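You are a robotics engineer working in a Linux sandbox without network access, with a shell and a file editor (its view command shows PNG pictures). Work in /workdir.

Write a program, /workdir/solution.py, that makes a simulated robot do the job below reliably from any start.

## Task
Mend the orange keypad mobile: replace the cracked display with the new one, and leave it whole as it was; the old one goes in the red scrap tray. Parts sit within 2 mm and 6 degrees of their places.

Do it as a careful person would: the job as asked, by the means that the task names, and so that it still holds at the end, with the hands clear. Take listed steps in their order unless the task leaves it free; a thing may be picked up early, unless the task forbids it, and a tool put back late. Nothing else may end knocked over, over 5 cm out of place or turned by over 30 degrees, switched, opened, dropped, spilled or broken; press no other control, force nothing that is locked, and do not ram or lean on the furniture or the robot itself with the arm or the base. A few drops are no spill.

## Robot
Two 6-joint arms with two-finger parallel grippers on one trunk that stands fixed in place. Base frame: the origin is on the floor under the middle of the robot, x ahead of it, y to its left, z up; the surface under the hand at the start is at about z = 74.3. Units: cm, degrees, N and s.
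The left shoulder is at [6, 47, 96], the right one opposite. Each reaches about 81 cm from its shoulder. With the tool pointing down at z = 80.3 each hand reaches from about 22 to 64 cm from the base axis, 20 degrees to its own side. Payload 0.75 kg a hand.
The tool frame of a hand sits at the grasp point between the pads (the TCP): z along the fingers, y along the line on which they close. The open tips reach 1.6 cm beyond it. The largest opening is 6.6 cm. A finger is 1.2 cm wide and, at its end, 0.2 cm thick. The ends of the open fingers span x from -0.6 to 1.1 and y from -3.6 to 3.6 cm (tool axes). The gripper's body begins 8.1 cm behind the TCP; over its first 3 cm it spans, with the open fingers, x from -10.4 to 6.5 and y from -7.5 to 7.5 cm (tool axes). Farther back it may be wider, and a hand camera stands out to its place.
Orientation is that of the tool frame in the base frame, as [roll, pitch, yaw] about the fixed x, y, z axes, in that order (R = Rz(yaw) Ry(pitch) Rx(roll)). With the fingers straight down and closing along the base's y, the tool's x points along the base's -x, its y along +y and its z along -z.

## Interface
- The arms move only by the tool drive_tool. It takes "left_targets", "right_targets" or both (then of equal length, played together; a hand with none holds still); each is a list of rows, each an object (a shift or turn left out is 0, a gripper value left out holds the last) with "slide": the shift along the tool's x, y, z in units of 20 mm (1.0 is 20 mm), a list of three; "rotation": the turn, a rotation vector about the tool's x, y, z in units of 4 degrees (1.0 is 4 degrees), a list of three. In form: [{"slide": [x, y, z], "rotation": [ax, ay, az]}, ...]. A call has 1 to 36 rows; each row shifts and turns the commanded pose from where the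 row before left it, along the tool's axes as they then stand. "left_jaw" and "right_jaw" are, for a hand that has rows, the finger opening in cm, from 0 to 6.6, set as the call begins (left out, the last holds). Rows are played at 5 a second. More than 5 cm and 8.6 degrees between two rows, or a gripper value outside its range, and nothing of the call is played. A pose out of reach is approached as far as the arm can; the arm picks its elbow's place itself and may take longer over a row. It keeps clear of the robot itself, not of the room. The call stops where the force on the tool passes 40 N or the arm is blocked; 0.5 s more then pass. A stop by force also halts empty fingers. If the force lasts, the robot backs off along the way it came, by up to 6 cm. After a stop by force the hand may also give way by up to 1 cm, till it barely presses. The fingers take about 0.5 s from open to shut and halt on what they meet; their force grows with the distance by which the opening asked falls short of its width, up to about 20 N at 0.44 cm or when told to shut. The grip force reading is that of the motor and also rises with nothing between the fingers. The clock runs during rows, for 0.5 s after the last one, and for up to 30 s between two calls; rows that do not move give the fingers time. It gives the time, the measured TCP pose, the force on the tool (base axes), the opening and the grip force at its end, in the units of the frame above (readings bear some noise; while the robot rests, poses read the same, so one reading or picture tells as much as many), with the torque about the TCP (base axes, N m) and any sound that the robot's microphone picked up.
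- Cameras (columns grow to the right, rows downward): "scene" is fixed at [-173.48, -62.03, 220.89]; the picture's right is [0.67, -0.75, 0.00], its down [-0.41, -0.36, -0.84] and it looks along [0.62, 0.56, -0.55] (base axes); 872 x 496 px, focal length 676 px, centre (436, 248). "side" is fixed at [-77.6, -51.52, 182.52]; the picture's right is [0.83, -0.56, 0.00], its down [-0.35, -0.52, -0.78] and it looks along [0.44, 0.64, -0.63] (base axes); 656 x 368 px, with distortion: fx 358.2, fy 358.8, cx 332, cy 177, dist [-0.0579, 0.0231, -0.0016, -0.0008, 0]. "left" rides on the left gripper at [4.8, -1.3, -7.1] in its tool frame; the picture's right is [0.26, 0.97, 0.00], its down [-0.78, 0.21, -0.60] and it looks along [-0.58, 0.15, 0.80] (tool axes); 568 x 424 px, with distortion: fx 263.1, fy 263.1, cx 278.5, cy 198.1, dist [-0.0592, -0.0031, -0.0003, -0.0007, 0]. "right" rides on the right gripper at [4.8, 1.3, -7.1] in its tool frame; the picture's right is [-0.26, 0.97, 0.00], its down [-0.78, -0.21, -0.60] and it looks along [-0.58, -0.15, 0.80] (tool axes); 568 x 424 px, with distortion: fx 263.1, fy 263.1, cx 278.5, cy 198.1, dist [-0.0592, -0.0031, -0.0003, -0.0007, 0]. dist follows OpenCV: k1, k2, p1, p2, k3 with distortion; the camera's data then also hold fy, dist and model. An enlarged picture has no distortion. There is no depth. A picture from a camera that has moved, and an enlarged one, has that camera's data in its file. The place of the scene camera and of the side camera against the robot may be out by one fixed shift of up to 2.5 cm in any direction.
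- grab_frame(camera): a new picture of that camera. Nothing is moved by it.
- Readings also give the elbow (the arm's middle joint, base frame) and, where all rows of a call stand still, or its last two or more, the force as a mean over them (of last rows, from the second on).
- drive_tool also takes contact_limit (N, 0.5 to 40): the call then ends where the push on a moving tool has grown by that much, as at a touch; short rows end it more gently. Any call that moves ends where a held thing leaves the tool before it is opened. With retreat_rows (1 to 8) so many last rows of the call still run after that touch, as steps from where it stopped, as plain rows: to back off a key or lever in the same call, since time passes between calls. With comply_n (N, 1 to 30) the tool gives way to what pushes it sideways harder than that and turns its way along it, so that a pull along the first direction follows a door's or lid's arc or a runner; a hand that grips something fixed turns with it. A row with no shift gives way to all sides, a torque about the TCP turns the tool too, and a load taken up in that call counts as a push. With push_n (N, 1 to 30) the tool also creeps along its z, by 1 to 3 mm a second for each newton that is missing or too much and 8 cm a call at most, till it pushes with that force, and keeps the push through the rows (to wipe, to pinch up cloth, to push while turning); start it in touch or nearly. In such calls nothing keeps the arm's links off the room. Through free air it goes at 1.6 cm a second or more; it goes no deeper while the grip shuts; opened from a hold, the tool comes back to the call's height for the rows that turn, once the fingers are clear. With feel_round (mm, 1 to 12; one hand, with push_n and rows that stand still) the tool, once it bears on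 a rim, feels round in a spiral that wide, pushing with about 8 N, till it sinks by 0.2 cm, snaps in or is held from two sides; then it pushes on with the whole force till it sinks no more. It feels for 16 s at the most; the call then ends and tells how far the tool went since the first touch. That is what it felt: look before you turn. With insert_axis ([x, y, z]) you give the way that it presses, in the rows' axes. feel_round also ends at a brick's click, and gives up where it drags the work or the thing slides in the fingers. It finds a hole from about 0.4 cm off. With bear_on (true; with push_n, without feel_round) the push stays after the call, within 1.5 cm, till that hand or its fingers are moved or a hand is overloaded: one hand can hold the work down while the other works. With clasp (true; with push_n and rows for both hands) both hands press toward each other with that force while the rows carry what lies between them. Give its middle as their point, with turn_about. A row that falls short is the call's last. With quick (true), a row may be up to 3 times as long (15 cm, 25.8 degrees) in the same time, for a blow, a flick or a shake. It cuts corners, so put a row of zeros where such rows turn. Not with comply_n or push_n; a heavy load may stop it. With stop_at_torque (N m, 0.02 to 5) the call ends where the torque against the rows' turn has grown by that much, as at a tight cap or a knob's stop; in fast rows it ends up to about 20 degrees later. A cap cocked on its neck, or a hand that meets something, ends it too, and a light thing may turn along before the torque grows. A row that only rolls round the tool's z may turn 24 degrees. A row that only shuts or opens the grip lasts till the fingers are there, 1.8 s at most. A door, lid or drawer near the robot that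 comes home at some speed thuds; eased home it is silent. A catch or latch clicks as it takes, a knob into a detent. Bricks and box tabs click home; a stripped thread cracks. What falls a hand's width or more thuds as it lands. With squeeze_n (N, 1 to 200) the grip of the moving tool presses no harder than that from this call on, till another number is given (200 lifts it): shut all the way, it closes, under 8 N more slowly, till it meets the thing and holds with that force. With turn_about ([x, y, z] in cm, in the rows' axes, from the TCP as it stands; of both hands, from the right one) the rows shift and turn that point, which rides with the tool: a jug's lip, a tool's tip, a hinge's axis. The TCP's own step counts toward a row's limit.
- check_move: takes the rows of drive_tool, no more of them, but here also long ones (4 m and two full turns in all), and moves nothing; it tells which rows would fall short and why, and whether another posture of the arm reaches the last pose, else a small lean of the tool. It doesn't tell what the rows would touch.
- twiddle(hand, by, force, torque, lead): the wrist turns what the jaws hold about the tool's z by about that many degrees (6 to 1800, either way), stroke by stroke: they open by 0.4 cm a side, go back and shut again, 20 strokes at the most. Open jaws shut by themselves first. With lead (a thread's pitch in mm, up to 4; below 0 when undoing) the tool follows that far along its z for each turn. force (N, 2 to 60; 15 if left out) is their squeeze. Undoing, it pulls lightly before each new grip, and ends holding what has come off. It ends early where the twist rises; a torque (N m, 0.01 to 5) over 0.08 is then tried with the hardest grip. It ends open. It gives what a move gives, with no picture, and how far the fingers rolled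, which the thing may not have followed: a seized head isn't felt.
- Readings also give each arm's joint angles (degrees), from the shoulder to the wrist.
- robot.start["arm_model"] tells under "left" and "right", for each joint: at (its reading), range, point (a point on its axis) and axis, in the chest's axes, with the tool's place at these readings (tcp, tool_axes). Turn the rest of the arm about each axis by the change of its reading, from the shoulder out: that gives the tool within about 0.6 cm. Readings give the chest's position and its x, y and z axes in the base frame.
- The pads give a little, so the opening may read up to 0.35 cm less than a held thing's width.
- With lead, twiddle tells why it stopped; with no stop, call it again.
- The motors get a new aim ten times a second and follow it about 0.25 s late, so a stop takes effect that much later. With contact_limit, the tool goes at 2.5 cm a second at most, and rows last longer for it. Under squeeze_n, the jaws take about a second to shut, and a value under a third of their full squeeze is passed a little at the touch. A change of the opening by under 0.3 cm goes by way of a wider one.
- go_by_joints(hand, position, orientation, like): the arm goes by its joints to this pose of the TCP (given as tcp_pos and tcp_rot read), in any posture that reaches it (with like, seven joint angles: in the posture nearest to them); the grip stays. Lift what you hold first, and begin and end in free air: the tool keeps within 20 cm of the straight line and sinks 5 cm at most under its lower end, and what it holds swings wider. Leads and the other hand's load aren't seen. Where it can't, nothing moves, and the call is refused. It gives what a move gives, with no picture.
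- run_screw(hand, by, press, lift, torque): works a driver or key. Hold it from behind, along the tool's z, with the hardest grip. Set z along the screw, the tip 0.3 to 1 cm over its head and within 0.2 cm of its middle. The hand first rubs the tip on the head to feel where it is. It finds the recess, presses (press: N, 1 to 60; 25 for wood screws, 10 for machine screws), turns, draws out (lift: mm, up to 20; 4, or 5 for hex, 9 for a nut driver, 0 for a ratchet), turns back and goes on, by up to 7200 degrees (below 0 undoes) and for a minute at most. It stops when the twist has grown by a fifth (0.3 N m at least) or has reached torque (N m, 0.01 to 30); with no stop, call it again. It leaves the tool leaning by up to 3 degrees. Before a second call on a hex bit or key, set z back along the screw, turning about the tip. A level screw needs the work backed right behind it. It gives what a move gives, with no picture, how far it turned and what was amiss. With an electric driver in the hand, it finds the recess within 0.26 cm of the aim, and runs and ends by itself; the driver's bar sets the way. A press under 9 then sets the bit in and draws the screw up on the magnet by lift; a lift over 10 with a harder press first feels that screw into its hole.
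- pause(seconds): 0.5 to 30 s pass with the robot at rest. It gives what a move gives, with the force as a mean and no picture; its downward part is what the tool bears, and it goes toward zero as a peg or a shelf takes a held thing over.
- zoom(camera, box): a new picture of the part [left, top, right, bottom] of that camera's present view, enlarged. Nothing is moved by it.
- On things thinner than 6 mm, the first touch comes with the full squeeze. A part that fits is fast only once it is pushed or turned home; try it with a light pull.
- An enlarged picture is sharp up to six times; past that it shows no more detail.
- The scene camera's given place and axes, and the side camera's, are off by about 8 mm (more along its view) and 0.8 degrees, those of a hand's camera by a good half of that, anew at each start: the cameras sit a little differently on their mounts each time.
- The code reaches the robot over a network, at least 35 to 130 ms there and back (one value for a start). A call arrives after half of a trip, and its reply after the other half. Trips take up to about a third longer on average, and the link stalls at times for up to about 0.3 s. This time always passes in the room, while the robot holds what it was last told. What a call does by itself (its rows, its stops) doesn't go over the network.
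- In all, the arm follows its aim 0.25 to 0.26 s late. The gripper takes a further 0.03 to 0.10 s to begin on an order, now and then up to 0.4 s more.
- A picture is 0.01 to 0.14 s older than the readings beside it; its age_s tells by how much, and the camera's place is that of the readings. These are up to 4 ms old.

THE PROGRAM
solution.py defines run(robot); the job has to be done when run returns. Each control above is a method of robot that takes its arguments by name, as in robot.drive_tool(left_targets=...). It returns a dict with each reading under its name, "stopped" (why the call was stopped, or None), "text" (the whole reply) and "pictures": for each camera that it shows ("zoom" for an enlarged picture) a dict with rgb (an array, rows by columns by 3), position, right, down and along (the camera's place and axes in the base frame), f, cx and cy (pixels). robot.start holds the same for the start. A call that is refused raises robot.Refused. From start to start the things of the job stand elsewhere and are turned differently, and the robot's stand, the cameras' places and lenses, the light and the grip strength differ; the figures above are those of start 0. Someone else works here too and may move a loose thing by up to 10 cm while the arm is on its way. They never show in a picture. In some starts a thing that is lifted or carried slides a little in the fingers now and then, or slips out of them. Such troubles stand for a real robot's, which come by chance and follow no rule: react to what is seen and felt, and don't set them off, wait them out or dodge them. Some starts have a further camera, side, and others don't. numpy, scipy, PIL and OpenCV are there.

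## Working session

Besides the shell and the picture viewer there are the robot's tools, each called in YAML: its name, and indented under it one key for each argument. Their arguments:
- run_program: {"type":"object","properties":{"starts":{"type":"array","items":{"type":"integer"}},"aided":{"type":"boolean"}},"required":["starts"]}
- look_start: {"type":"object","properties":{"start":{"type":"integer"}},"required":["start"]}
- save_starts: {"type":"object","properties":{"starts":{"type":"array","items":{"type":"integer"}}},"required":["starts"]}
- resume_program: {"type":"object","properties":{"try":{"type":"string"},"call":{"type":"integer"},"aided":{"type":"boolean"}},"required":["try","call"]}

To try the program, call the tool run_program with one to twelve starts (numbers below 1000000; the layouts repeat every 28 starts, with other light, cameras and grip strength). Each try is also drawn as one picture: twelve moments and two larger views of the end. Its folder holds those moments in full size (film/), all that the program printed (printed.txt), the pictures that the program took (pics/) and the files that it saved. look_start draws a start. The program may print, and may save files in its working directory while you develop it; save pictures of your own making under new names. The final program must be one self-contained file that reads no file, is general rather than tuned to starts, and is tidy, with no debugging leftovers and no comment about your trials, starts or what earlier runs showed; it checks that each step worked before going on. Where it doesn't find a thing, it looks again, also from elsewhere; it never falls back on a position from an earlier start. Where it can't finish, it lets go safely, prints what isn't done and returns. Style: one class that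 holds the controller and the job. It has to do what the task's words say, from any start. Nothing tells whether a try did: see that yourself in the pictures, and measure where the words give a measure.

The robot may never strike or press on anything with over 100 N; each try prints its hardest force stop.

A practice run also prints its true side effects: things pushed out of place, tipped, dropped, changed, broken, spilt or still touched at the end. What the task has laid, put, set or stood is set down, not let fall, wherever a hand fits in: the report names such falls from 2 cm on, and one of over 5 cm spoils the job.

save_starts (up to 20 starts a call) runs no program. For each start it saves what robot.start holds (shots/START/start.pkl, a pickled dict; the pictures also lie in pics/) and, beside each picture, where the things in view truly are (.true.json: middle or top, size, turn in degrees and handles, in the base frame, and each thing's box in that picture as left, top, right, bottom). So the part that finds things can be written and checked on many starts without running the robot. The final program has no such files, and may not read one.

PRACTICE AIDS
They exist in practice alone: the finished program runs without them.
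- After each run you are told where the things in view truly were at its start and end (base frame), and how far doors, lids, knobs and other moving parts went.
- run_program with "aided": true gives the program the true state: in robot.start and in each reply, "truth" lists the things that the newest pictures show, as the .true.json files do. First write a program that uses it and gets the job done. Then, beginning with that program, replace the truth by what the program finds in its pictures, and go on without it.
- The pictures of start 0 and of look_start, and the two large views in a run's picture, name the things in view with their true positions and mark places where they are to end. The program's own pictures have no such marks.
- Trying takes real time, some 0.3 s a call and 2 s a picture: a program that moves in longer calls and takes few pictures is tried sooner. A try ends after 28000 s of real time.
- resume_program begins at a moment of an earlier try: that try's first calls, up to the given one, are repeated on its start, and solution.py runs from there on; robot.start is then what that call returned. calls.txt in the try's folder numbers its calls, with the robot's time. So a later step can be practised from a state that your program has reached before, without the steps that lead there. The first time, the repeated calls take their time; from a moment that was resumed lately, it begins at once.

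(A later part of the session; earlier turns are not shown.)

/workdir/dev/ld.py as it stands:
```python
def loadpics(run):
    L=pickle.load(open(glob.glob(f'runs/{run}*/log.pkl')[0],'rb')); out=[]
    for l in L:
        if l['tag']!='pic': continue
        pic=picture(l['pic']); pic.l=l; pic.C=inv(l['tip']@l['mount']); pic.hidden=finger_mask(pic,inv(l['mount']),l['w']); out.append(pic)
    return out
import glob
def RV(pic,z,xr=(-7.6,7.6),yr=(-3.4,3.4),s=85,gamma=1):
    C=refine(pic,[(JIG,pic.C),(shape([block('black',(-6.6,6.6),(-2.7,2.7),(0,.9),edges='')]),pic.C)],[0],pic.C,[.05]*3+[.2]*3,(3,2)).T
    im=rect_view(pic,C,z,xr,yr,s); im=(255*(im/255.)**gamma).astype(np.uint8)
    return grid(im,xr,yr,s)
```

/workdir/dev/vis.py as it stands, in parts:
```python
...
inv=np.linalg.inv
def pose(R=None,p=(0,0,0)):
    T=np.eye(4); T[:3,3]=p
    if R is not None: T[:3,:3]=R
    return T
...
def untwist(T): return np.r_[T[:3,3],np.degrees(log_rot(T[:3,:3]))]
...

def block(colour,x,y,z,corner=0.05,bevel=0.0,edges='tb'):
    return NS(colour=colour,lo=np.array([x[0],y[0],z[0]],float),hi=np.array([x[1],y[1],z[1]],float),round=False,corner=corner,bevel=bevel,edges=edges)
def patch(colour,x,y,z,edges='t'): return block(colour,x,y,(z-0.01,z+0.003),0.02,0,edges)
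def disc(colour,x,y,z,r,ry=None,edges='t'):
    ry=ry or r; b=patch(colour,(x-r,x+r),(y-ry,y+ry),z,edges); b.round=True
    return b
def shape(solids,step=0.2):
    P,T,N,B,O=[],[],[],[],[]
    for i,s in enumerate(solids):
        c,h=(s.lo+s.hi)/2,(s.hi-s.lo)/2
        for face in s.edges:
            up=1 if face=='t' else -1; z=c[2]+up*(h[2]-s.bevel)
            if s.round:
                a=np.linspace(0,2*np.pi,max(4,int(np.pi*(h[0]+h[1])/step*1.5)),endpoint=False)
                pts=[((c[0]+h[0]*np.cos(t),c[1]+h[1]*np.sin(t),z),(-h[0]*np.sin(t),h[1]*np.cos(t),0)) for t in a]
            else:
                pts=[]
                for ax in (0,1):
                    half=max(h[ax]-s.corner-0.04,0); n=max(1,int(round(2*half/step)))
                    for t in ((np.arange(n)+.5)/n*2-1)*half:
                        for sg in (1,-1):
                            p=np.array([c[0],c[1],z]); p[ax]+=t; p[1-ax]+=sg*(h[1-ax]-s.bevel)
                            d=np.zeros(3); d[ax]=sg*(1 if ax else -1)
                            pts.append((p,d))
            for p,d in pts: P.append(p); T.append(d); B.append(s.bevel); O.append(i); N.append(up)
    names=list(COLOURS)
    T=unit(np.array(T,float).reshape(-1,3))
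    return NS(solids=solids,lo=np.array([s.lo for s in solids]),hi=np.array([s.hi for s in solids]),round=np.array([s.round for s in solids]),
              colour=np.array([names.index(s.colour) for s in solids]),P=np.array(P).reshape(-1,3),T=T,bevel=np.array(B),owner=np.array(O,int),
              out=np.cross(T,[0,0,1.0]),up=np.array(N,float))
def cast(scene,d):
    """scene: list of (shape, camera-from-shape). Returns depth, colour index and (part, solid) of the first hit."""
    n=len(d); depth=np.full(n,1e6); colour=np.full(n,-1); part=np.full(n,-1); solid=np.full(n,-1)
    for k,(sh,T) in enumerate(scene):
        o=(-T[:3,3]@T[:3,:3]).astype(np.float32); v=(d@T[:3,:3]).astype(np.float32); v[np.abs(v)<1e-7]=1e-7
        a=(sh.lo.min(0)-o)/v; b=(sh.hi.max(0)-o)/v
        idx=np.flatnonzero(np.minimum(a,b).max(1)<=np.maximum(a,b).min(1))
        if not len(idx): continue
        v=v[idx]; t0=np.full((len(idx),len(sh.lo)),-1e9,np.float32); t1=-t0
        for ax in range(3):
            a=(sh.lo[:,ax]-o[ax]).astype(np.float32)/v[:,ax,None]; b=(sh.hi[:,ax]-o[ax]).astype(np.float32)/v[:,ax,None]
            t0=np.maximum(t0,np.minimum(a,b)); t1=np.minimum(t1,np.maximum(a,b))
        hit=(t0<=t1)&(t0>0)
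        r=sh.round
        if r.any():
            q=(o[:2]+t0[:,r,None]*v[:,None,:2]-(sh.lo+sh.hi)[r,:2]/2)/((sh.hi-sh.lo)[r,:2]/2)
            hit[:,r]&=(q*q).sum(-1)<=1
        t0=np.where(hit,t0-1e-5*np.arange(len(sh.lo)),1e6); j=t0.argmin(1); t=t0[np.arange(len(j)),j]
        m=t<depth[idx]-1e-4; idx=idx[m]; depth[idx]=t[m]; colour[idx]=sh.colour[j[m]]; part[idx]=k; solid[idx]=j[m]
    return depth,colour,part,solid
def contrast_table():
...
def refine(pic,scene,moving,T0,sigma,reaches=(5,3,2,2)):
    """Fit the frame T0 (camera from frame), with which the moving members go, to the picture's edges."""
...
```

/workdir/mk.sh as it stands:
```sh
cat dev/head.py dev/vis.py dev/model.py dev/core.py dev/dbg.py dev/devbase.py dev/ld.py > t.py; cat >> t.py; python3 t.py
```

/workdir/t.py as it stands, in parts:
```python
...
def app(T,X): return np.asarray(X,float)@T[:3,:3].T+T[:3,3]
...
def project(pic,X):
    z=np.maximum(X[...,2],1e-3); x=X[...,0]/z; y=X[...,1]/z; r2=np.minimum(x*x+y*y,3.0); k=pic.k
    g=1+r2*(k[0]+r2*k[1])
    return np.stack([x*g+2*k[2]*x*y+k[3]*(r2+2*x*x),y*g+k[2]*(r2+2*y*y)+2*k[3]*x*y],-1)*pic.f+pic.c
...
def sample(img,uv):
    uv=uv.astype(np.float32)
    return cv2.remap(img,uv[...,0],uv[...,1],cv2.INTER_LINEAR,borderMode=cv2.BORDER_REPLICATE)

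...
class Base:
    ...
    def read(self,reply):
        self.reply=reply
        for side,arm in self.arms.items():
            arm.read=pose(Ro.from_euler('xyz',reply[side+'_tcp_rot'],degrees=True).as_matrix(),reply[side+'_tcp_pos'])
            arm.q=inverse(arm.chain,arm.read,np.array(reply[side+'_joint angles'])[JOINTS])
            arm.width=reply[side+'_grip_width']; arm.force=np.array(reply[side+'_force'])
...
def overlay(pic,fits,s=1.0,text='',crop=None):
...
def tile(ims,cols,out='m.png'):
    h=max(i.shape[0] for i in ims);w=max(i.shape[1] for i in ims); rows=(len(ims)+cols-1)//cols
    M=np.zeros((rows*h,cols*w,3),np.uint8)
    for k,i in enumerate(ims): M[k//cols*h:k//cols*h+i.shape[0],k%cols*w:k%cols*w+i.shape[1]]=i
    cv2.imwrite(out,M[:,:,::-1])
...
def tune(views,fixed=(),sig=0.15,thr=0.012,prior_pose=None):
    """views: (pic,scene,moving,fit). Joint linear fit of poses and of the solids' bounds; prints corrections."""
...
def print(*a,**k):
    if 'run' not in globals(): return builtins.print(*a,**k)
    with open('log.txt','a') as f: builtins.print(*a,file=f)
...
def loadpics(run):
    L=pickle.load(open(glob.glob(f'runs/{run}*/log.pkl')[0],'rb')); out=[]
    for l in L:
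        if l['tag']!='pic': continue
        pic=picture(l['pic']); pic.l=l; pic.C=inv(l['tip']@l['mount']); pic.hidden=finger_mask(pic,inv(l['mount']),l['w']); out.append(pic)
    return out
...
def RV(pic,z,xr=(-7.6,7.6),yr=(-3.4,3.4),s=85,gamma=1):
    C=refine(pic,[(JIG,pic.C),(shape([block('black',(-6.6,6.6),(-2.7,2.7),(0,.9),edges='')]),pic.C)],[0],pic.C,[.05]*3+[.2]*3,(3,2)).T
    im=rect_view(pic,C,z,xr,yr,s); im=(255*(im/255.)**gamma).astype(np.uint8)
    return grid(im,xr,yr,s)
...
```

View /workdir/m.png

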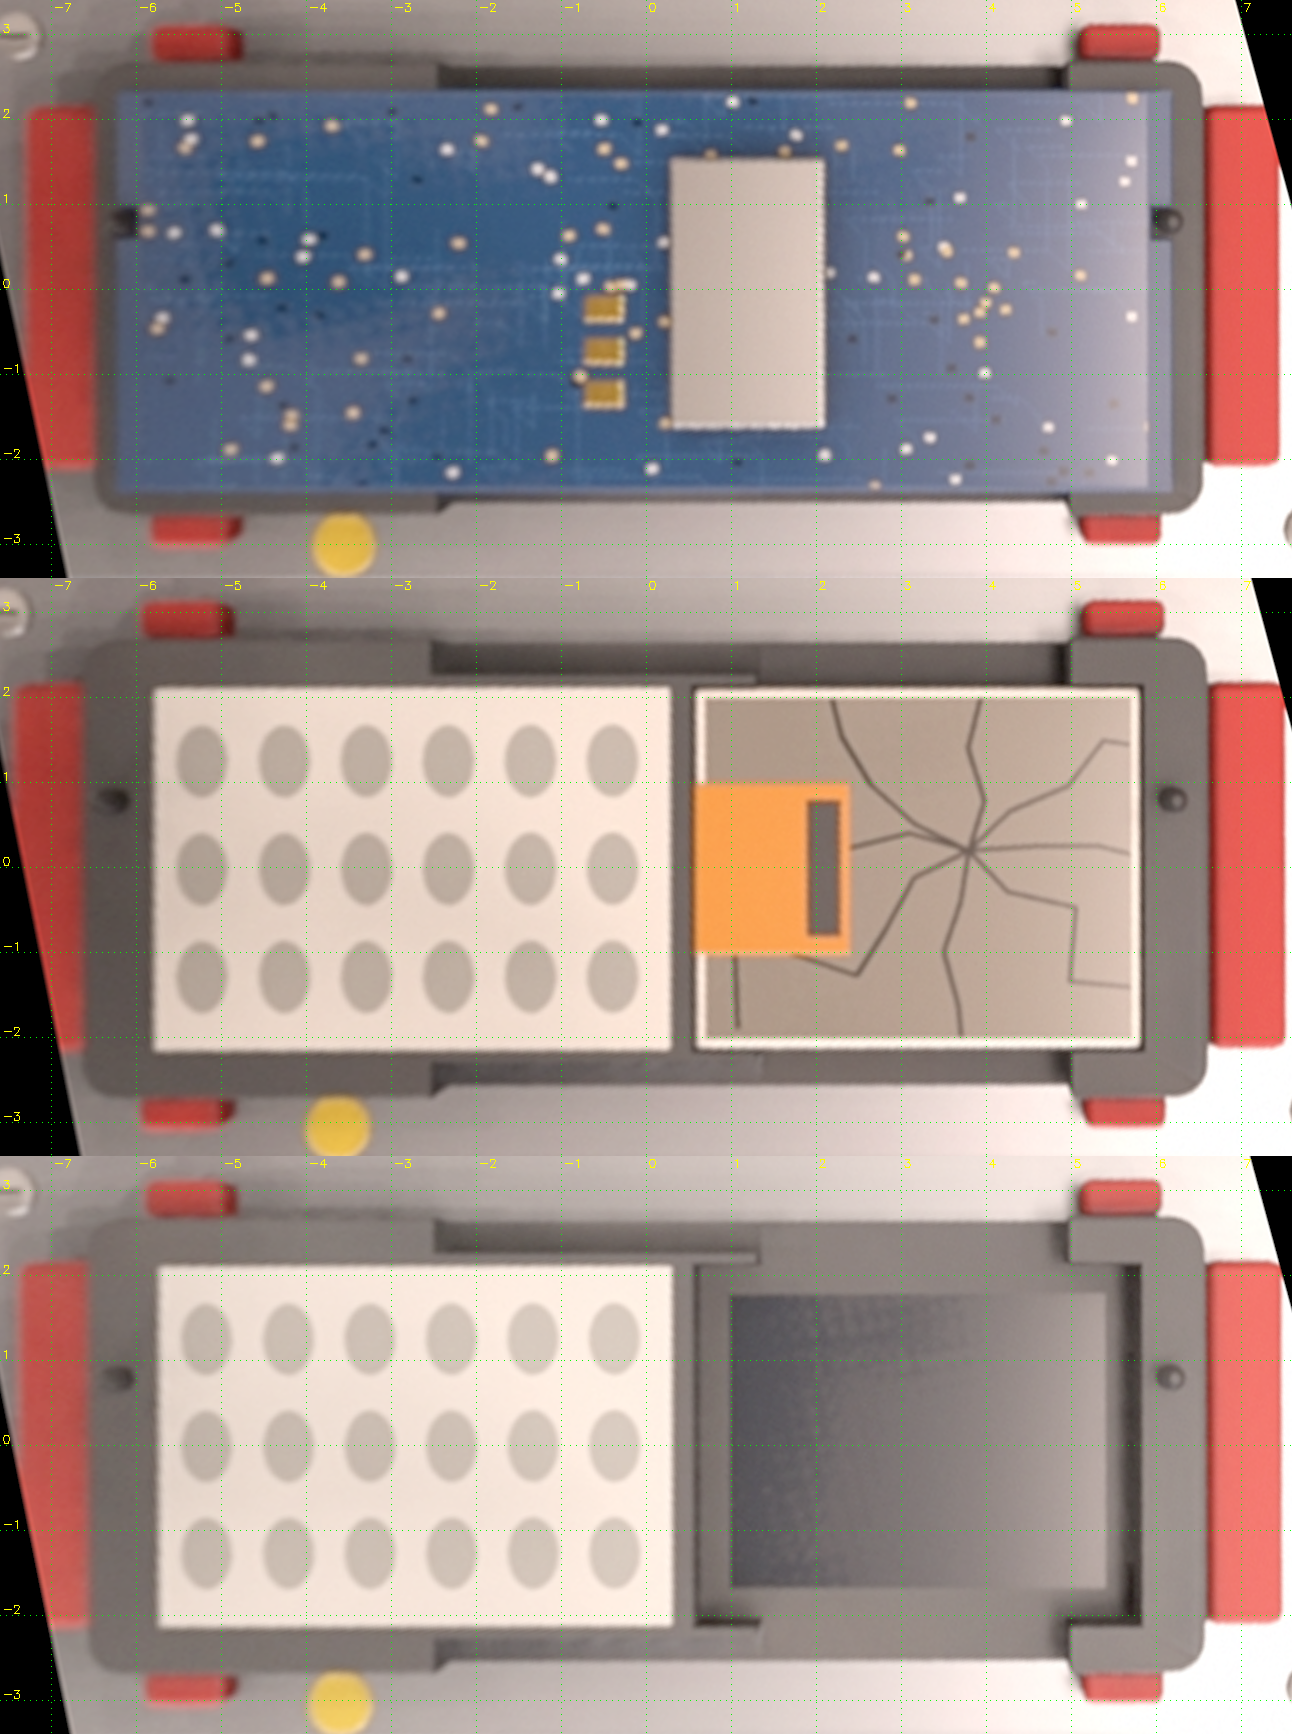

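```bash
cd /workdir && sh mk.sh <<'E'
P=loadpics('017_start0')
g=lambda im:(255*(im/255.)**.75).astype(np.uint8)
tile([g(P[i].raw[::-1,::-1]) for i in (12,17,20,25,28,33,46,51,64,69,82,87)],4)
E
```

```text
(no output)
```

View /workdir/m.png

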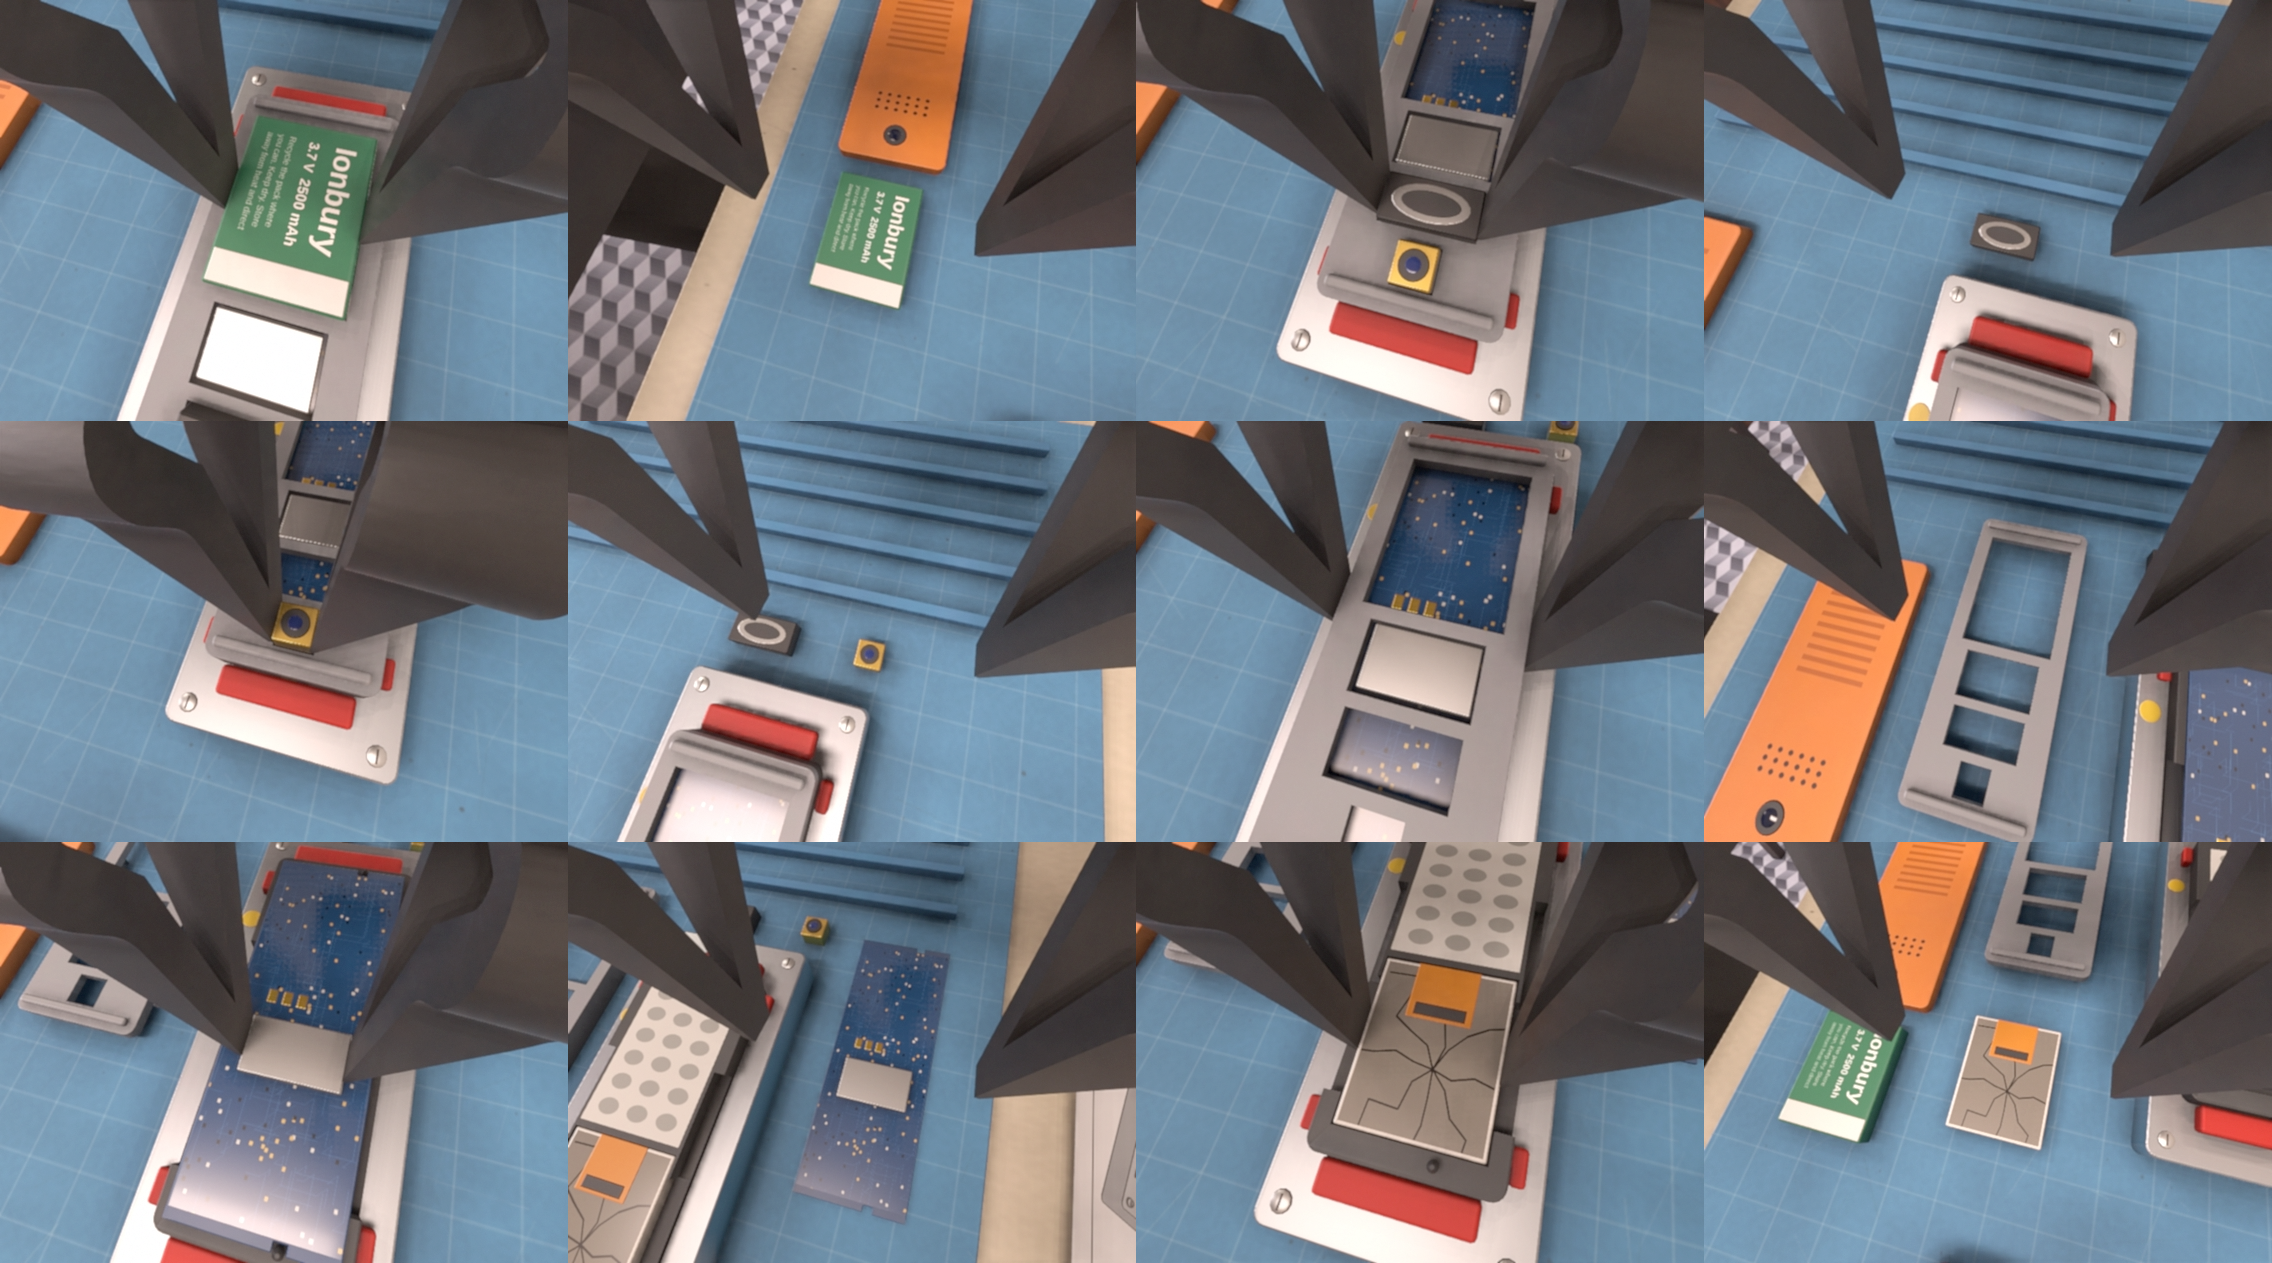

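```bash
cd /workdir && sh mk.sh <<'E'
P=loadpics('017_start0')
def col(pic,X):
    uv=project(pic,app(pic.C,np.array(X,float)+np.array([[0,0,0],[.03,0,0],[0,.03,0],[-.03,0,0],[0,-.03,0]])))
    if (uv<0).any() or (uv>pic.size-1).any(): return None
    return np.median(sample(pic.rgb,uv[None])[0],0).round().astype(int)
def show(name,X,pics): print(name,*[col(p,X) for p in pics])
A=[P[i] for i in (1,3,5,7,9)]
O=[[p for p in loadpics(f'016_start{s}') if p.f[0]>300][-1] for s in range(8)]
for n,X in dict(frame=(4.7,1.6,1.5),cell=(-5.0,-1.85,2),stripe=(-.6,0,2),spk=(3.3,0,2),ring=(3.3+.5,0,2),gold=(5.1+.48,.48,1.9),lensring=(5.1,.38,1.95),shield=(1.1,0,1.3)).items(): show(n,X,A); show('   ',X,O)
B=[P[i] for i in (53,55,57,59,61)]
show('pcb',(-3,-1.8,1),B); show('pcb',(4.5,1.5,1),B); show('pad',(-.5,-.7,1.1),B); show('shell',(6.35,-1,.9),B)
B=[P[i] for i in (71,73,75,77,79)]
show('key',(-2.8,.6,.8),B); show('oval',(-2.3,0,.8),B); show('disp',(4.6,1.6,.8),B); show('flex',(1.2,0,.8),B); show('conn',(2.1,0,.8),B); show('rim',(3,2.05,.8),B)
for s in range(8):
    Q=loadpics(f'016_start{s}'); print(s,[(round(p.f[0]),p.l['tip'][:3,3].round(0).tolist()) for p in Q] if s==0 else len(Q))
E
```

```text
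frame [145 146 149] [134 137 140] [146 147 149] [131 136 138] [141 145 147]
    [146 148 151] [149 148 150] [148 147 149] [153 153 152] [151 152 153] [149 148 152] [149 149 155] [152 153 157]
cell [43 93 64] None [ 52 102  72] None None
    [42 96 66] [39 95 65] [ 43 100  69] [38 91 62] [41 96 65] [42 97 67] [43 96 68] [ 43 102  71]
stripe [224 243 235] [221 222 213] [231 249 238] [202 201 195] [213 215 207]
    [208 240 236] [251 243 236] [240 238 233] [253 247 238] [250 246 237] [228 227 231] [206 208 202] [249 248 241]
spk [73 73 71] [67 66 67] [78 77 75] [68 67 67] [70 70 69]
    [73 74 74] [74 72 72] [73 72 73] [73 70 70] [73 73 73] [74 73 74] [78 77 79] [74 73 75]
ring [224 256 262] [194 199 194] [232 265 276] [170 175 171] [187 192 187]
    [208 240 252] [267 262 257] [246 249 248] [243 245 239] [264 268 262] [227 229 238] [206 208 202] [263 266 260]
gold [224 257 176] [229 241 122] None [213 176  81] [224 233 119]
    [208 240 188] [275 260 181] [257 260 174] [247 237 150] [287 277 168] [231 228 214] [206 208 199] [276 276 188]
lensring [104  94  70] [92 82 54] None [75 67 50] [108  90  49]
    [113 109  76] [101  94  70] [94 86 56] [204 198 119] [103  98  65] [101  85  73] [118 115 108] [119 108  79]
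shield [164 163 159] [114 114 109] [232 265 276] [105 107 103] [152 155 149]
    [166 167 162] [167 164 160] [160 160 157] [162 161 154] [166 167 163] [173 169 168] [188 188 188] [167 167 164]
pcb [ 36  66 106] [43 58 83] [ 47  75 117] [43 65 97] [ 37  65 102]
pcb [ 91 109 143] [ 54  77 115] [ 94 112 146] [ 63  87 124] [ 62  84 120]
pad [139 110  41] [126 100  35] [251 295 272] [156 124  49] [175 141  55]
shell [92 95 94] [87 89 90] None [86 88 88] [86 87 88]
key [200 204 194] [172 175 167] [224 228 217] [176 180 171] [190 193 186]
oval [146 149 139] [129 131 123] [169 173 164] [135 140 131] [141 142 134]
disp [151 147 134] [130 126 113] [163 158 146] [140 135 122] [138 133 122]
flex [219 136  54] [208 125  40] [240 195 147] [175 105  36] [209 128  49]
conn [74 74 72] [62 61 60] [110 108 106] [48 50 52] [66 65 65]
rim [210 220 211] [188 192 182] [228 235 225] [216 225 214] [169 169 161]
0 [(461, [0.0, -13.0, 10.0]), (461, [0.0, -13.0, 10.0]), (263, [0.0, -13.0, 10.0]), (263, [-0.0, 0.0, 8.0]), (263, [0.0, 0.0, 3.0]), (263, [0.0, 0.0, 3.0]), (263, [1.0, 0.0, 6.0]), (399, [1.0, 0.0, 6.0]), (263, [0.0, 0.0, 3.0]), (263, [-0.0, -0.0, 2.0])]
1 10
2 10
3 10
4 10
5 10
6 10
7 10
```

```bash
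cd /workdir && sh mk.sh <<'E'
P=loadpics('017_start0')
tile([RV(P[1],2.0),RV(P[3],2.0,xr=(-1.5,7.2),yr=(-2,2),s=150),RV(P[41],1.5,gamma=.7)],1)
E
```

```text
(no output)
```

View /workdir/m.png

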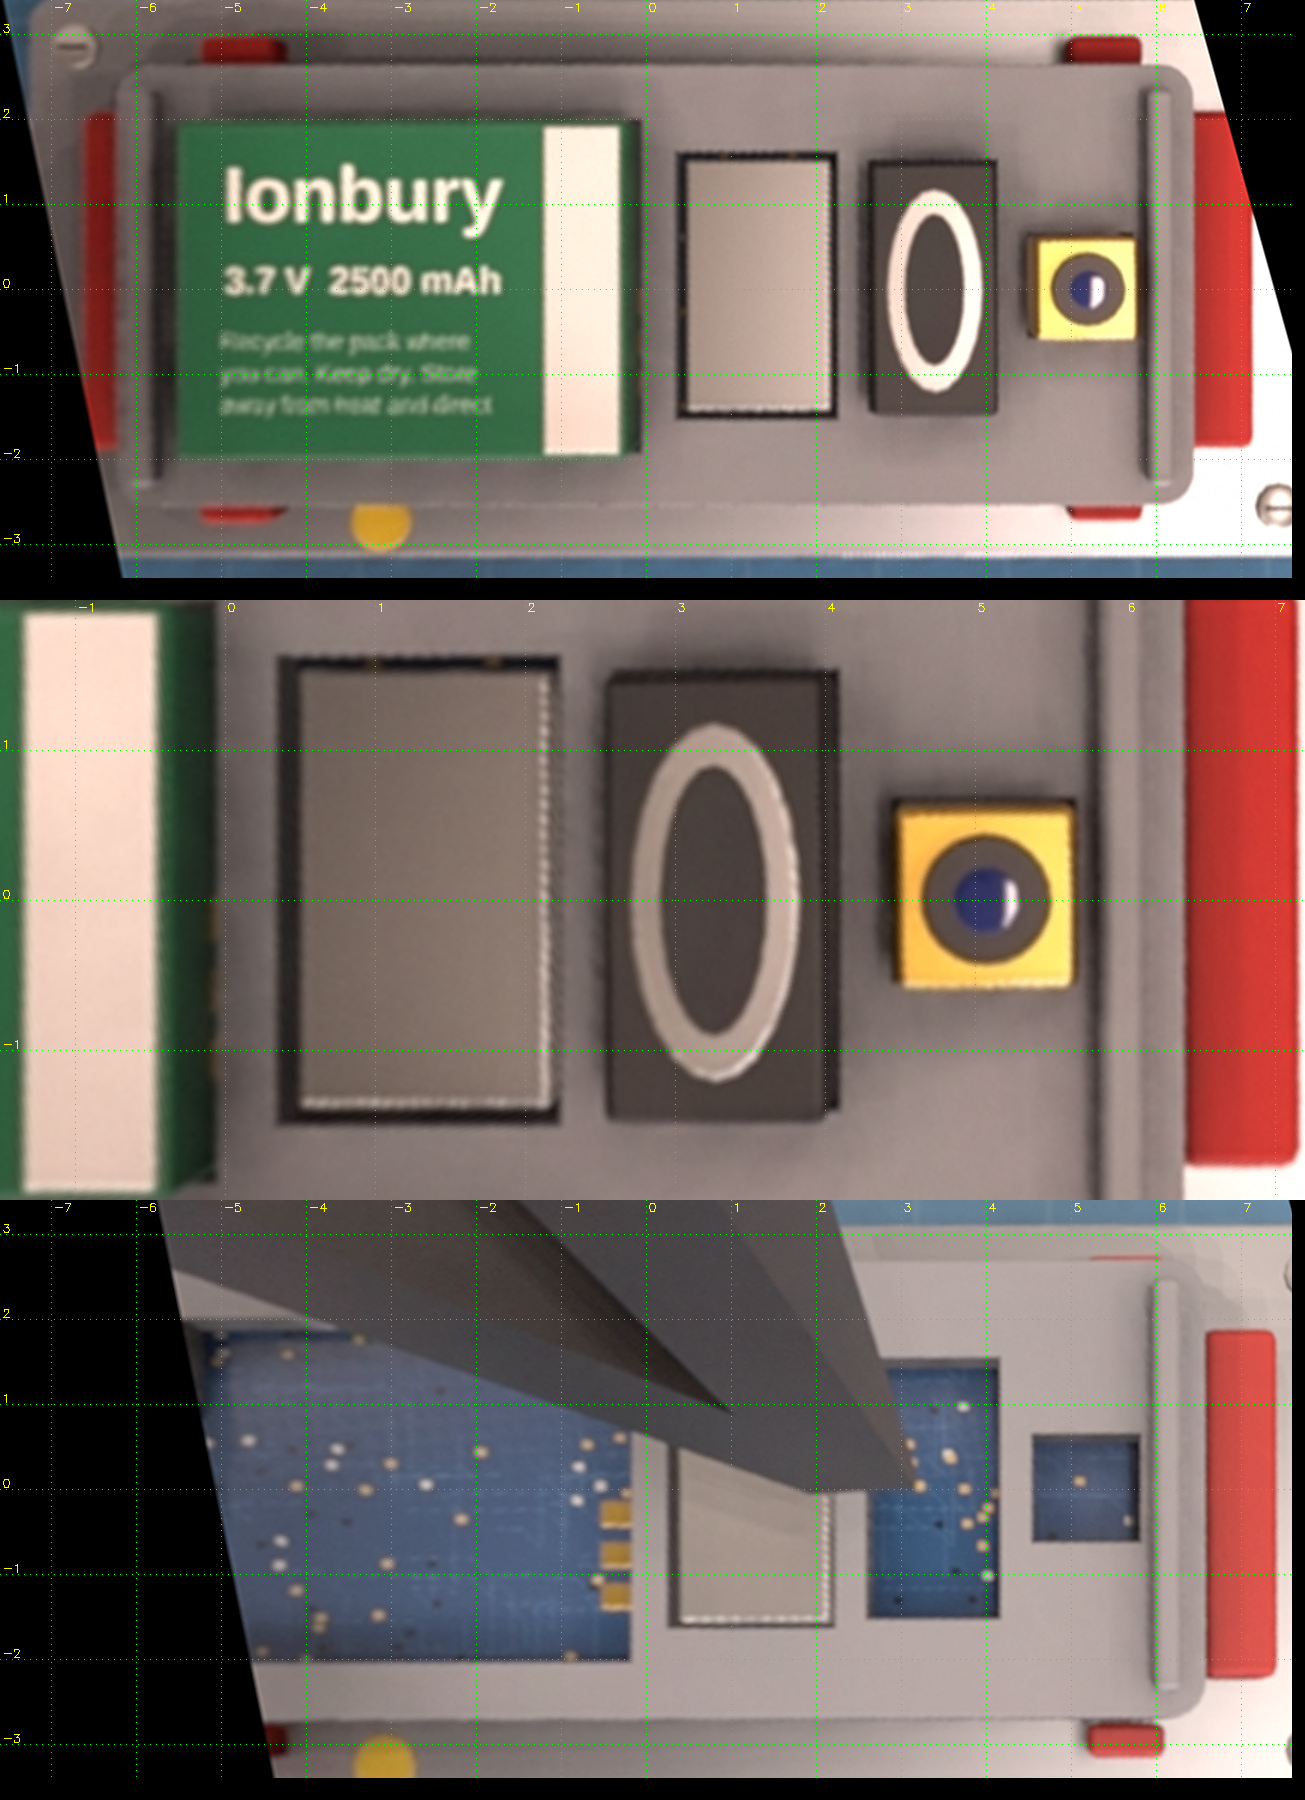

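```bash
cd /workdir && python3 - <<'E'
s=open('dev/vis.py').read()
s=s.replace("""def block(colour,x,y,z,corner=0.05,bevel=0.0,edges='tb'):
    return NS(colour=colour,""","""def block(colour,x,y,z,corner=0.05,bevel=0.0,edges='tb',side=None):
    return NS(colour=colour,side=side or colour,""")
s=s.replace("colour=np.array([names.index(s.colour) for s in solids]),","colour=np.array([[names.index(s.colour),names.index(s.side)] for s in solids]),")
s=s.replace("t0=np.maximum(t0,np.minimum(a,b)); t1=np.minimum(t1,np.maximum(a,b))\n","near=np.minimum(a,b); t0=np.maximum(t0,near); t1=np.minimum(t1,np.maximum(a,b))\n")
s=s.replace("        hit=(t0<=t1)&(t0>0)\n","        hit=(t0<=t1)&(t0>0); wall=(t0>near).astype(int)\n")
s=s.replace("colour[idx]=sh.colour[j[m]];","colour[idx]=sh.colour[j[m],wall[m,j[m]]];")
open('dev/vis.py','w').write(s)
E
cat > dev/model.py <<'E'
COLOURS={'mat':((80,130,168),.25),'metal':((170,165,163),.35),'red':((170,38,38),.3),'orange':((250,125,52),.15),'stripe':((205,90,38),.03),
 'black':((42,40,42),.3),'dark':((80,81,82),.25),'grey':((145,145,148),.12),'yellow':((250,195,50),.2),'lens':((80,72,62),.3),'white':((215,216,210),.12),
 'oval':((146,149,140),.05),'sheet':((145,141,130),.12),'green':((50,150,75),.2),'navy':((45,70,108),.25),'flex':((215,132,50),.2),'gold':((225,210,110),.2),
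 'cell':((43,97,66),.2),'wall':((80,115,145),.4),'shade':((58,58,60),.45),'cell side':((25,55,38),.45),'pad':((160,125,50),.3)}
CONTRAST=contrast_table()
def pair(a,b): return [(a,b),(-b,-a)]
JIG=shape([block('mat',(-60,60),(-60,60),(-3,-2),edges=''),block('wall',(-8.79,8.79),(-3.79,3.79),(-2,-0.06),edges=''),
  block('metal',(-8.8,8.8),(-3.8,3.8),(-0.06,0),0.5,edges='t'),disc('yellow',-4,-3.3,0.04,0.39)]
  +[block('red',x,(-2.2,2.2),(0,0.7),0.1,0.08) for x in pair(6.65,7.45)]
  +[block('red',x,y,(0,0.45),0.1,0.08) for x in pair(5.2,6.2) for y in pair(2.7,3.2)]
  +[block('dark',(-6.6,6.6),(-2.7,2.7),(0,0.3),0.45,0.08,'b'),block('dark',(-6.6,-2.5),(-2.7,2.7),(0.3,0.9),0.45,0,'t'),
    block('dark',(-2.5,0.57),(-2.25,2.25),(0.3,0.9),edges=''),block('dark',(5.83,6.6),(-2.7,2.7),(0.3,0.9),0.45,0,'t')]
  +[block('dark',(5,6.1),y,(0.3,0.9),0.05,0,'t') for y in pair(2.13,2.7)]
  +[patch('white',(-5.8,0.3),(-2.12,2.12),0.9)]
  +[disc('oval',-5.23+0.963*i,y,0.905,0.3,0.42) for i in range(6) for y in (-1.27,0,1.27)])
def display(face,marks):
    return shape([block('white',(-2.6,2.6),(-2.1,2.1),(0,0.5),side='shade'),patch(face,(-2.5,2.5),(-2,2),0.5,'t' if face!='white' else ''),
      patch('flex',(-2.6,-0.8),(-1,1),0.51),patch('dark',(-1.3,-0.92),(-0.8,0.8),0.52)]+marks)
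OLD=display('sheet',[]); NEW=display('white',[disc('green',1.6,0,0.51,0.4)])
BOARD=shape([block('navy',(-6.2,6.2),(-2.35,2.35),(0,0.1),edges='t'),block('metal',(0.3,2.1),(-1.52,1.52),(0.1,0.42),edges='t')]
  +[patch('pad',(-0.7,-0.28),(y-0.15,y+0.15),0.2) for y in (-0.22,-0.72,-1.22)])
FRAME=shape([block('grey',(-6.15,6.15),y,(0.67,1.17),0.0,edges='t') for y in pair(2.03,2.7)]
  +[block('grey',x,(-2.25,2.25),(0.67,1.17),0.0,edges='t') for x in pair(5.9,6.6)]
  +[block('grey',x,(-2.1,2.1),(0.67,1.17),side='shade') for x in ((-5.95,-5.5),(-0.14,0.22),(2.18,2.6),(4.16,4.57),(5.83,5.95))]
  +[block('grey',x,y,(0.67,1.17),side='shade') for x,half in (((-5.55,-0.1),2.03),((0.18,2.22),1.62),((2.56,4.2),1.53),((4.53,5.87),0.63)) for y in pair(half,2.12)]
  +[block('grey',x,(-2.7,2.7),(0.57,1.16),0.45,edges='') for x in pair(5.9,6.45)]
  +[block('grey',(-2.45,4.95),y,(0,0.67),edges='b') for y in pair(2.4,2.7)]
  +[block('grey',x,(-2.4,2.4),(1.17,1.42),edges='') for x in pair(6.0,6.3)])
BATTERY=shape([block('cell',(-2.65,2.65),(-2,2),(0,1.0),side='cell side'),patch('white',(1.6,2.5),(-1.93,1.93),1.01)])
SPEAKER=shape([block('dark',(-0.75,0.75),(-1.5,1.5),(0,1.0),side='black'),disc('white',0,0,1.01,0.56,1.19),disc('dark',0,0,1.02,0.35,0.9)])
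CAMERA=shape([block('gold',(-0.6,0.6),(-0.6,0.6),(0,0.9),side='shade'),disc('lens',0,0,0.95,0.43)],0.12)
COVER=shape([block('orange',(-6.6,6.6),(-2.7,2.7),(0.05,0.9),0.45,0.08),disc('lens',5.2,0,0.92,0.55)]
  +[patch('stripe',(-5.29+.54*k,-5.07+.54*k),(-1.66,1.66),0.91) for k in range(10)]
  +[disc('lens',x,y,0.9,0.1,edges='') for x in (2.93,3.35,3.77) for y in np.arange(-2.5,3)*.51])
SHAPES=dict(old=OLD,new=NEW,board=BOARD,frame=FRAME,battery=BATTERY,speaker=SPEAKER,camera=CAMERA,cover=COVER)
SEATS=dict(old=(3.2,0,.3),new=(3.2,0,.3),board=(0,0,.9),frame=(0,0,.33),battery=(-2.82,0,1),speaker=(3.38,0,1),camera=(5.2,0,1),cover=(0,0,1.5))
E
cat >> dev/ld.py <<'E'
def stage(names,C): return [(JIG,C)]+[(SHAPES[n],C@pose(None,SEATS[n])) for n in names]
E
sh mk.sh <<'E'
P=loadpics('017_start0'); import time
views=[]; ims=[]
for first,names in ((0,'board frame battery speaker camera'),(34,'board frame'),(52,'board'),(70,'old'),(88,'')):
    names=names.split()
    for i in range(first,first+10):
        pic=P[i]; sc=stage(names,pic.C); mv=list(range(len(sc))); t=time.time()
        f=refine(pic,sc,mv,pic.C,[.3]*3+[1]*3,(5,3,2,2)); views.append((pic,stage(names,f.T),mv,f))
        if i%2: print(i,'%.2f %d %.2f'%(f.share,f.n,f.rms),untwist(inv(f.T)@pic.C).round(2),'%.2fs'%(time.time()-t))
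        if i-first==1: ims.append(overlay(pic,[f],1.5,crop=(130,0,480,421)))
tile(ims,3)
tune(views,fixed=[(JIG,2,range(6))])
E
```

```text
1 0.74 543 0.43 [ 0.01  0.   -0.01  0.14 -0.11  0.02] 0.28s
3 0.77 455 0.37 [ 0.1   0.02  0.04 -0.04 -0.15  0.03] 0.22s
5 0.64 378 0.39 [ 0.01 -0.02  0.05 -0.2  -0.37  0.09] 0.31s
7 0.78 360 0.38 [ 0.11  0.05  0.07  0.56  0.02 -0.22] 0.21s
9 0.77 404 0.39 [ 0.11  0.03  0.02 -0.35  0.07  0.05] 0.18s
35 0.76 517 0.41 [ 0.11  0.04  0.06  0.25 -0.04 -0.1 ] 0.28s
37 0.77 375 0.40 [ 0.13  0.02  0.04  0.22 -0.06 -0.09] 0.21s
39 0.59 334 0.37 [ 0.08 -0.04  0.03 -0.03 -0.17  0.09] 0.25s
41 0.79 313 0.40 [ 0.08  0.05  0.05  0.27  0.09 -0.17] 0.14s
43 0.77 316 0.38 [ 0.11  0.04  0.09  0.56  0.33 -0.05] 0.17s
53 0.79 515 0.42 [ 0.01  0.03  0.02 -0.19 -0.23 -0.07] 0.12s
55 0.83 368 0.41 [ 0.03  0.03  0.03  0.35 -0.11 -0.02] 0.10s
57 0.65 296 0.34 [ 0.03 -0.02  0.04 -0.21  0.04 -0.02] 0.10s
59 0.83 333 0.32 [-0.04  0.05  0.05  0.03  0.03 -0.08] 0.09s
61 0.79 290 0.39 [-0.04  0.01  0.06  0.25 -0.21  0.09] 0.09s
71 0.84 880 0.41 [-0.05  0.03  0.09  0.17  0.31 -0.13] 0.15s
73 0.81 645 0.43 [ 0.01  0.04  0.08  0.07  0.42 -0.1 ] 0.12s
75 0.84 733 0.33 [-0.03  0.01  0.07 -0.2  -0.13 -0.07] 0.11s
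77 0.90 658 0.40 [-0.05  0.01  0.08  0.12  0.43  0.15] 0.09s
79 0.84 570 0.35 [ 0.01  0.08  0.13  0.02  0.25 -0.03] 0.10s
89 0.87 715 0.43 [-0.01  0.02  0.08  0.09 -0.09 -0.17] 0.10s
91 0.83 440 0.36 [ 0.    0.03  0.07  0.21  0.05 -0.1 ] 0.07s
93 0.89 599 0.22 [-0.02 -0.02  0.06 -0.36 -0.11  0.07] 0.09s
95 0.92 497 0.37 [-0.03  0.01  0.14 -0.08  0.19  0.  ] 0.07s
97 0.91 450 0.33 [-0.01  0.07  0.12  0.42 -0.02 -0.09] 0.07s
median |res| 0.259 -> 0.135
OLD 0 white 829 x:-2.60 2.60 y:-2.10>-2.11 2.10 z:0.00>0.46 0.50>0.55
OLD 1 sheet 619 x:-2.50>-2.48 2.50 y:-2.00>-1.99 2.00 z:0.49? 0.50>0.58
OLD 2 flex 213 x:-2.60>-2.65 -0.80>-0.79 y:-1.00>-0.98 1.00 z:0.50? 0.51>0.57
OLD 3 dark 105 x:-1.30>-1.26 -0.92>-0.93 y:-0.80>-0.78 0.80>0.78 z:0.51? 0.52>0.64
BOARD 0 navy 1052 x:-6.20>-6.23 6.20>6.21 y:-2.35 2.35 z:0.00? 0.10>0.13
BOARD 1 metal 594 x:0.30>0.35 2.10>2.13 y:-1.52>-1.56 1.52 z:0.10? 0.42
BOARD 2 pad 58 x:-0.70 -0.28>-0.27 y:-0.37>-0.34 -0.07 z:0.19? 0.20>0.14
BOARD 3 pad 57 x:-0.70 -0.28>-0.27 y:-0.87>-0.84 -0.57 z:0.19? 0.20>0.14
BOARD 4 pad 58 x:-0.70 -0.28>-0.26 y:-1.37>-1.35 -1.07 z:0.19? 0.20>0.16
FRAME 0 grey 143 x:-6.15? 6.15? y:2.03 2.70>2.72 z:0.67? 1.17>1.07
FRAME 1 grey 235 x:-6.15? 6.15? y:-2.70>-2.71 -2.03 z:0.67? 1.17>1.11
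FRAME 2 grey 323 x:5.90>5.84 6.60 y:-2.25? 2.25? z:0.67? 1.17>1.10
FRAME 3 grey 155 x:-6.60>-6.63 -5.90? y:-2.25? 2.25? z:0.67? 1.17>1.09
FRAME 4 grey 218 x:-5.95? -5.50>-5.55 y:-2.10? 2.10? z:0.67>0.74 1.17>1.12
FRAME 5 grey 547 x:-0.14>-0.17 0.22>0.25 y:-2.10? 2.10? z:0.67>1.02 1.17>1.15
FRAME 6 grey 318 x:2.18>2.23 2.60 y:-2.10? 2.10? z:0.67>0.82 1.17>1.15
FRAME 7 grey 395 x:4.16>4.18 4.57>4.56 y:-2.10? 2.10? z:0.67>1.10 1.17>1.14
FRAME 8 grey 93 x:5.83 5.95>5.87 y:-2.10? 2.10? z:0.67? 1.17>1.10
FRAME 9 grey 206 x:-5.55? -0.10? y:2.03 2.12>2.03 z:0.67? 1.17>1.08
FRAME 10 grey 405 x:-5.55? -0.10? y:-2.12>-2.03 -2.03 z:0.67>0.83 1.17>1.14
FRAME 11 grey 132 x:0.18? 2.22? y:1.62>1.65 2.12? z:0.67? 1.17?
FRAME 12 grey 125 x:0.18? 2.22? y:-2.12? -1.62>-1.64 z:0.67? 1.17
FRAME 13 grey 112 x:2.56? 4.20? y:1.53>1.54 2.12? z:0.67>0.79 1.17>1.14
FRAME 14 grey 105 x:2.56? 4.20? y:-2.12? -1.53 z:0.67>0.84 1.17>1.15
FRAME 15 grey 108 x:4.53? 5.87? y:0.63>0.65 2.12? z:0.67>0.83 1.17>1.14
FRAME 16 grey 85 x:4.53? 5.87? y:-2.12? -0.63 z:0.67? 1.17>1.14
FRAME 19 grey 62 x:-2.45? 4.95? y:2.40? 2.70>2.67 z:0.00? 0.67?
BATTERY 0 cell 284 x:-2.65>-2.68 2.65>2.69 y:-2.00>-1.97 2.00>2.02 z:0.00? 1.00>0.98
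BATTERY 1 white 415 x:1.60>1.64 2.50>2.53 y:-1.93 1.93>1.91 z:1.00? 1.01>1.09
SPEAKER 0 dark 307 x:-0.75>-0.74 0.75>0.74 y:-1.50>-1.47 1.50 z:0.00? 1.00>1.07
SPEAKER 1 white 382 x:-0.56>-0.54 0.56>0.57 y:-1.19 1.19>1.17 z:1.00? 1.01>1.08
SPEAKER 2 dark 276 x:-0.35 0.35 y:-0.90>-0.87 0.90 z:1.01? 1.02>1.11
CAMERA 0 gold 235 x:-0.60>-0.63 0.60>0.61 y:-0.60>-0.58 0.60 z:0.00? 0.90>0.97
CAMERA 1 lens 272 x:-0.43 0.43>0.41 y:-0.43>-0.41 0.43 z:0.94? 0.95>1.02
JIG 2 metal 7724 x:-8.80 8.80 y:-3.80 3.80 z:-0.06 0.00
JIG 3 yellow 523 x:-4.39 -3.61>-3.63 y:-3.69 -2.91 z:0.03? 0.04>0.02
JIG 4 red 661 x:6.65 7.45? y:-2.20>-2.18 2.20>2.19 z:0.00>0.12 0.70>0.67
JIG 5 red 262 x:-7.45>-7.59 -6.65? y:-2.20 2.20 z:0.00? 0.70>0.68
JIG 6 red 354 x:5.20 6.20>6.19 y:2.70>2.72 3.20 z:0.00>0.18 0.45>0.42
JIG 7 red 302 x:5.20 6.20 y:-3.20>-3.18 -2.70? z:0.00>0.07 0.45>0.49
JIG 8 red 291 x:-6.20>-6.24 -5.20 y:2.70? 3.20 z:0.00>0.15 0.45>0.37
JIG 9 red 191 x:-6.20>-6.18 -5.20>-5.17 y:-3.20>-3.19 -2.70? z:0.00>0.16 0.45>0.51
JIG 10 dark 1485 x:-6.60? 6.60? y:-2.70 2.70 z:0.00>0.14 0.30?
JIG 11 dark 878 x:-6.60 -2.50>-2.46 y:-2.70 2.70 z:0.30? 0.90>0.88
JIG 13 dark 693 x:5.83>5.80 6.60>6.61 y:-2.70 2.70 z:0.30? 0.90>0.79
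JIG 14 dark 129 x:5.00 6.10? y:2.13>2.10 2.70 z:0.30? 0.90>0.88
JIG 15 dark 167 x:5.00 6.10? y:-2.70 -2.13>-2.10 z:0.30? 0.90>0.87
JIG 16 white 1625 x:-5.80>-5.72 0.30>0.31 y:-2.12 2.12 z:0.89? 0.90>0.93
JIG 17 oval 235 x:-5.53>-5.47 -4.93>-4.87 y:-1.69>-1.67 -0.85 z:0.90? 0.91
JIG 18 oval 243 x:-5.53>-5.46 -4.93>-4.87 y:-0.42 0.42 z:0.90? 0.91
JIG 19 oval 256 x:-5.53>-5.46 -4.93>-4.87 y:0.85 1.69>1.67 z:0.90? 0.91
JIG 20 oval 256 x:-4.57>-4.50 -3.97>-3.90 y:-1.69>-1.67 -0.85 z:0.90? 0.91>0.92
JIG 21 oval 256 x:-4.57>-4.50 -3.97>-3.90 y:-0.42 0.42 z:0.90? 0.91>0.92
JIG 22 oval 265 x:-4.57>-4.50 -3.97>-3.90 y:0.85 1.69>1.67 z:0.90? 0.91>0.92
JIG 23 oval 298 x:-3.60>-3.54 -3.00>-2.94 y:-1.69>-1.67 -0.85 z:0.90? 0.91>0.92
JIG 24 oval 312 x:-3.60>-3.54 -3.00>-2.94 y:-0.42 0.42 z:0.90? 0.91>0.92
JIG 25 oval 293 x:-3.60>-3.54 -3.00>-2.94 y:0.85 1.69>1.67 z:0.90? 0.91
JIG 26 oval 320 x:-2.64>-2.58 -2.04>-1.98 y:-1.69>-1.67 -0.85 z:0.90? 0.91>0.93
JIG 27 oval 320 x:-2.64>-2.58 -2.04>-1.98 y:-0.42 0.42 z:0.90? 0.91>0.92
JIG 28 oval 278 x:-2.64>-2.58 -2.04>-1.99 y:0.85 1.69>1.67 z:0.90? 0.91
JIG 29 oval 320 x:-1.68>-1.62 -1.08>-1.02 y:-1.69>-1.67 -0.85 z:0.90? 0.91>0.93
JIG 30 oval 320 x:-1.68>-1.62 -1.08>-1.02 y:-0.42 0.42 z:0.90? 0.91>0.93
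JIG 31 oval 256 x:-1.68>-1.62 -1.08>-1.03 y:0.85 1.69>1.67 z:0.90? 0.91
JIG 32 oval 306 x:-0.72>-0.66 -0.12>-0.07 y:-1.69>-1.67 -0.85 z:0.90? 0.91>0.93
JIG 33 oval 314 x:-0.72>-0.66 -0.12>-0.07 y:-0.42 0.42 z:0.90? 0.91>0.93
JIG 34 oval 256 x:-0.72>-0.66 -0.12>-0.07 y:0.85 1.69>1.68 z:0.90? 0.91>0.92
```

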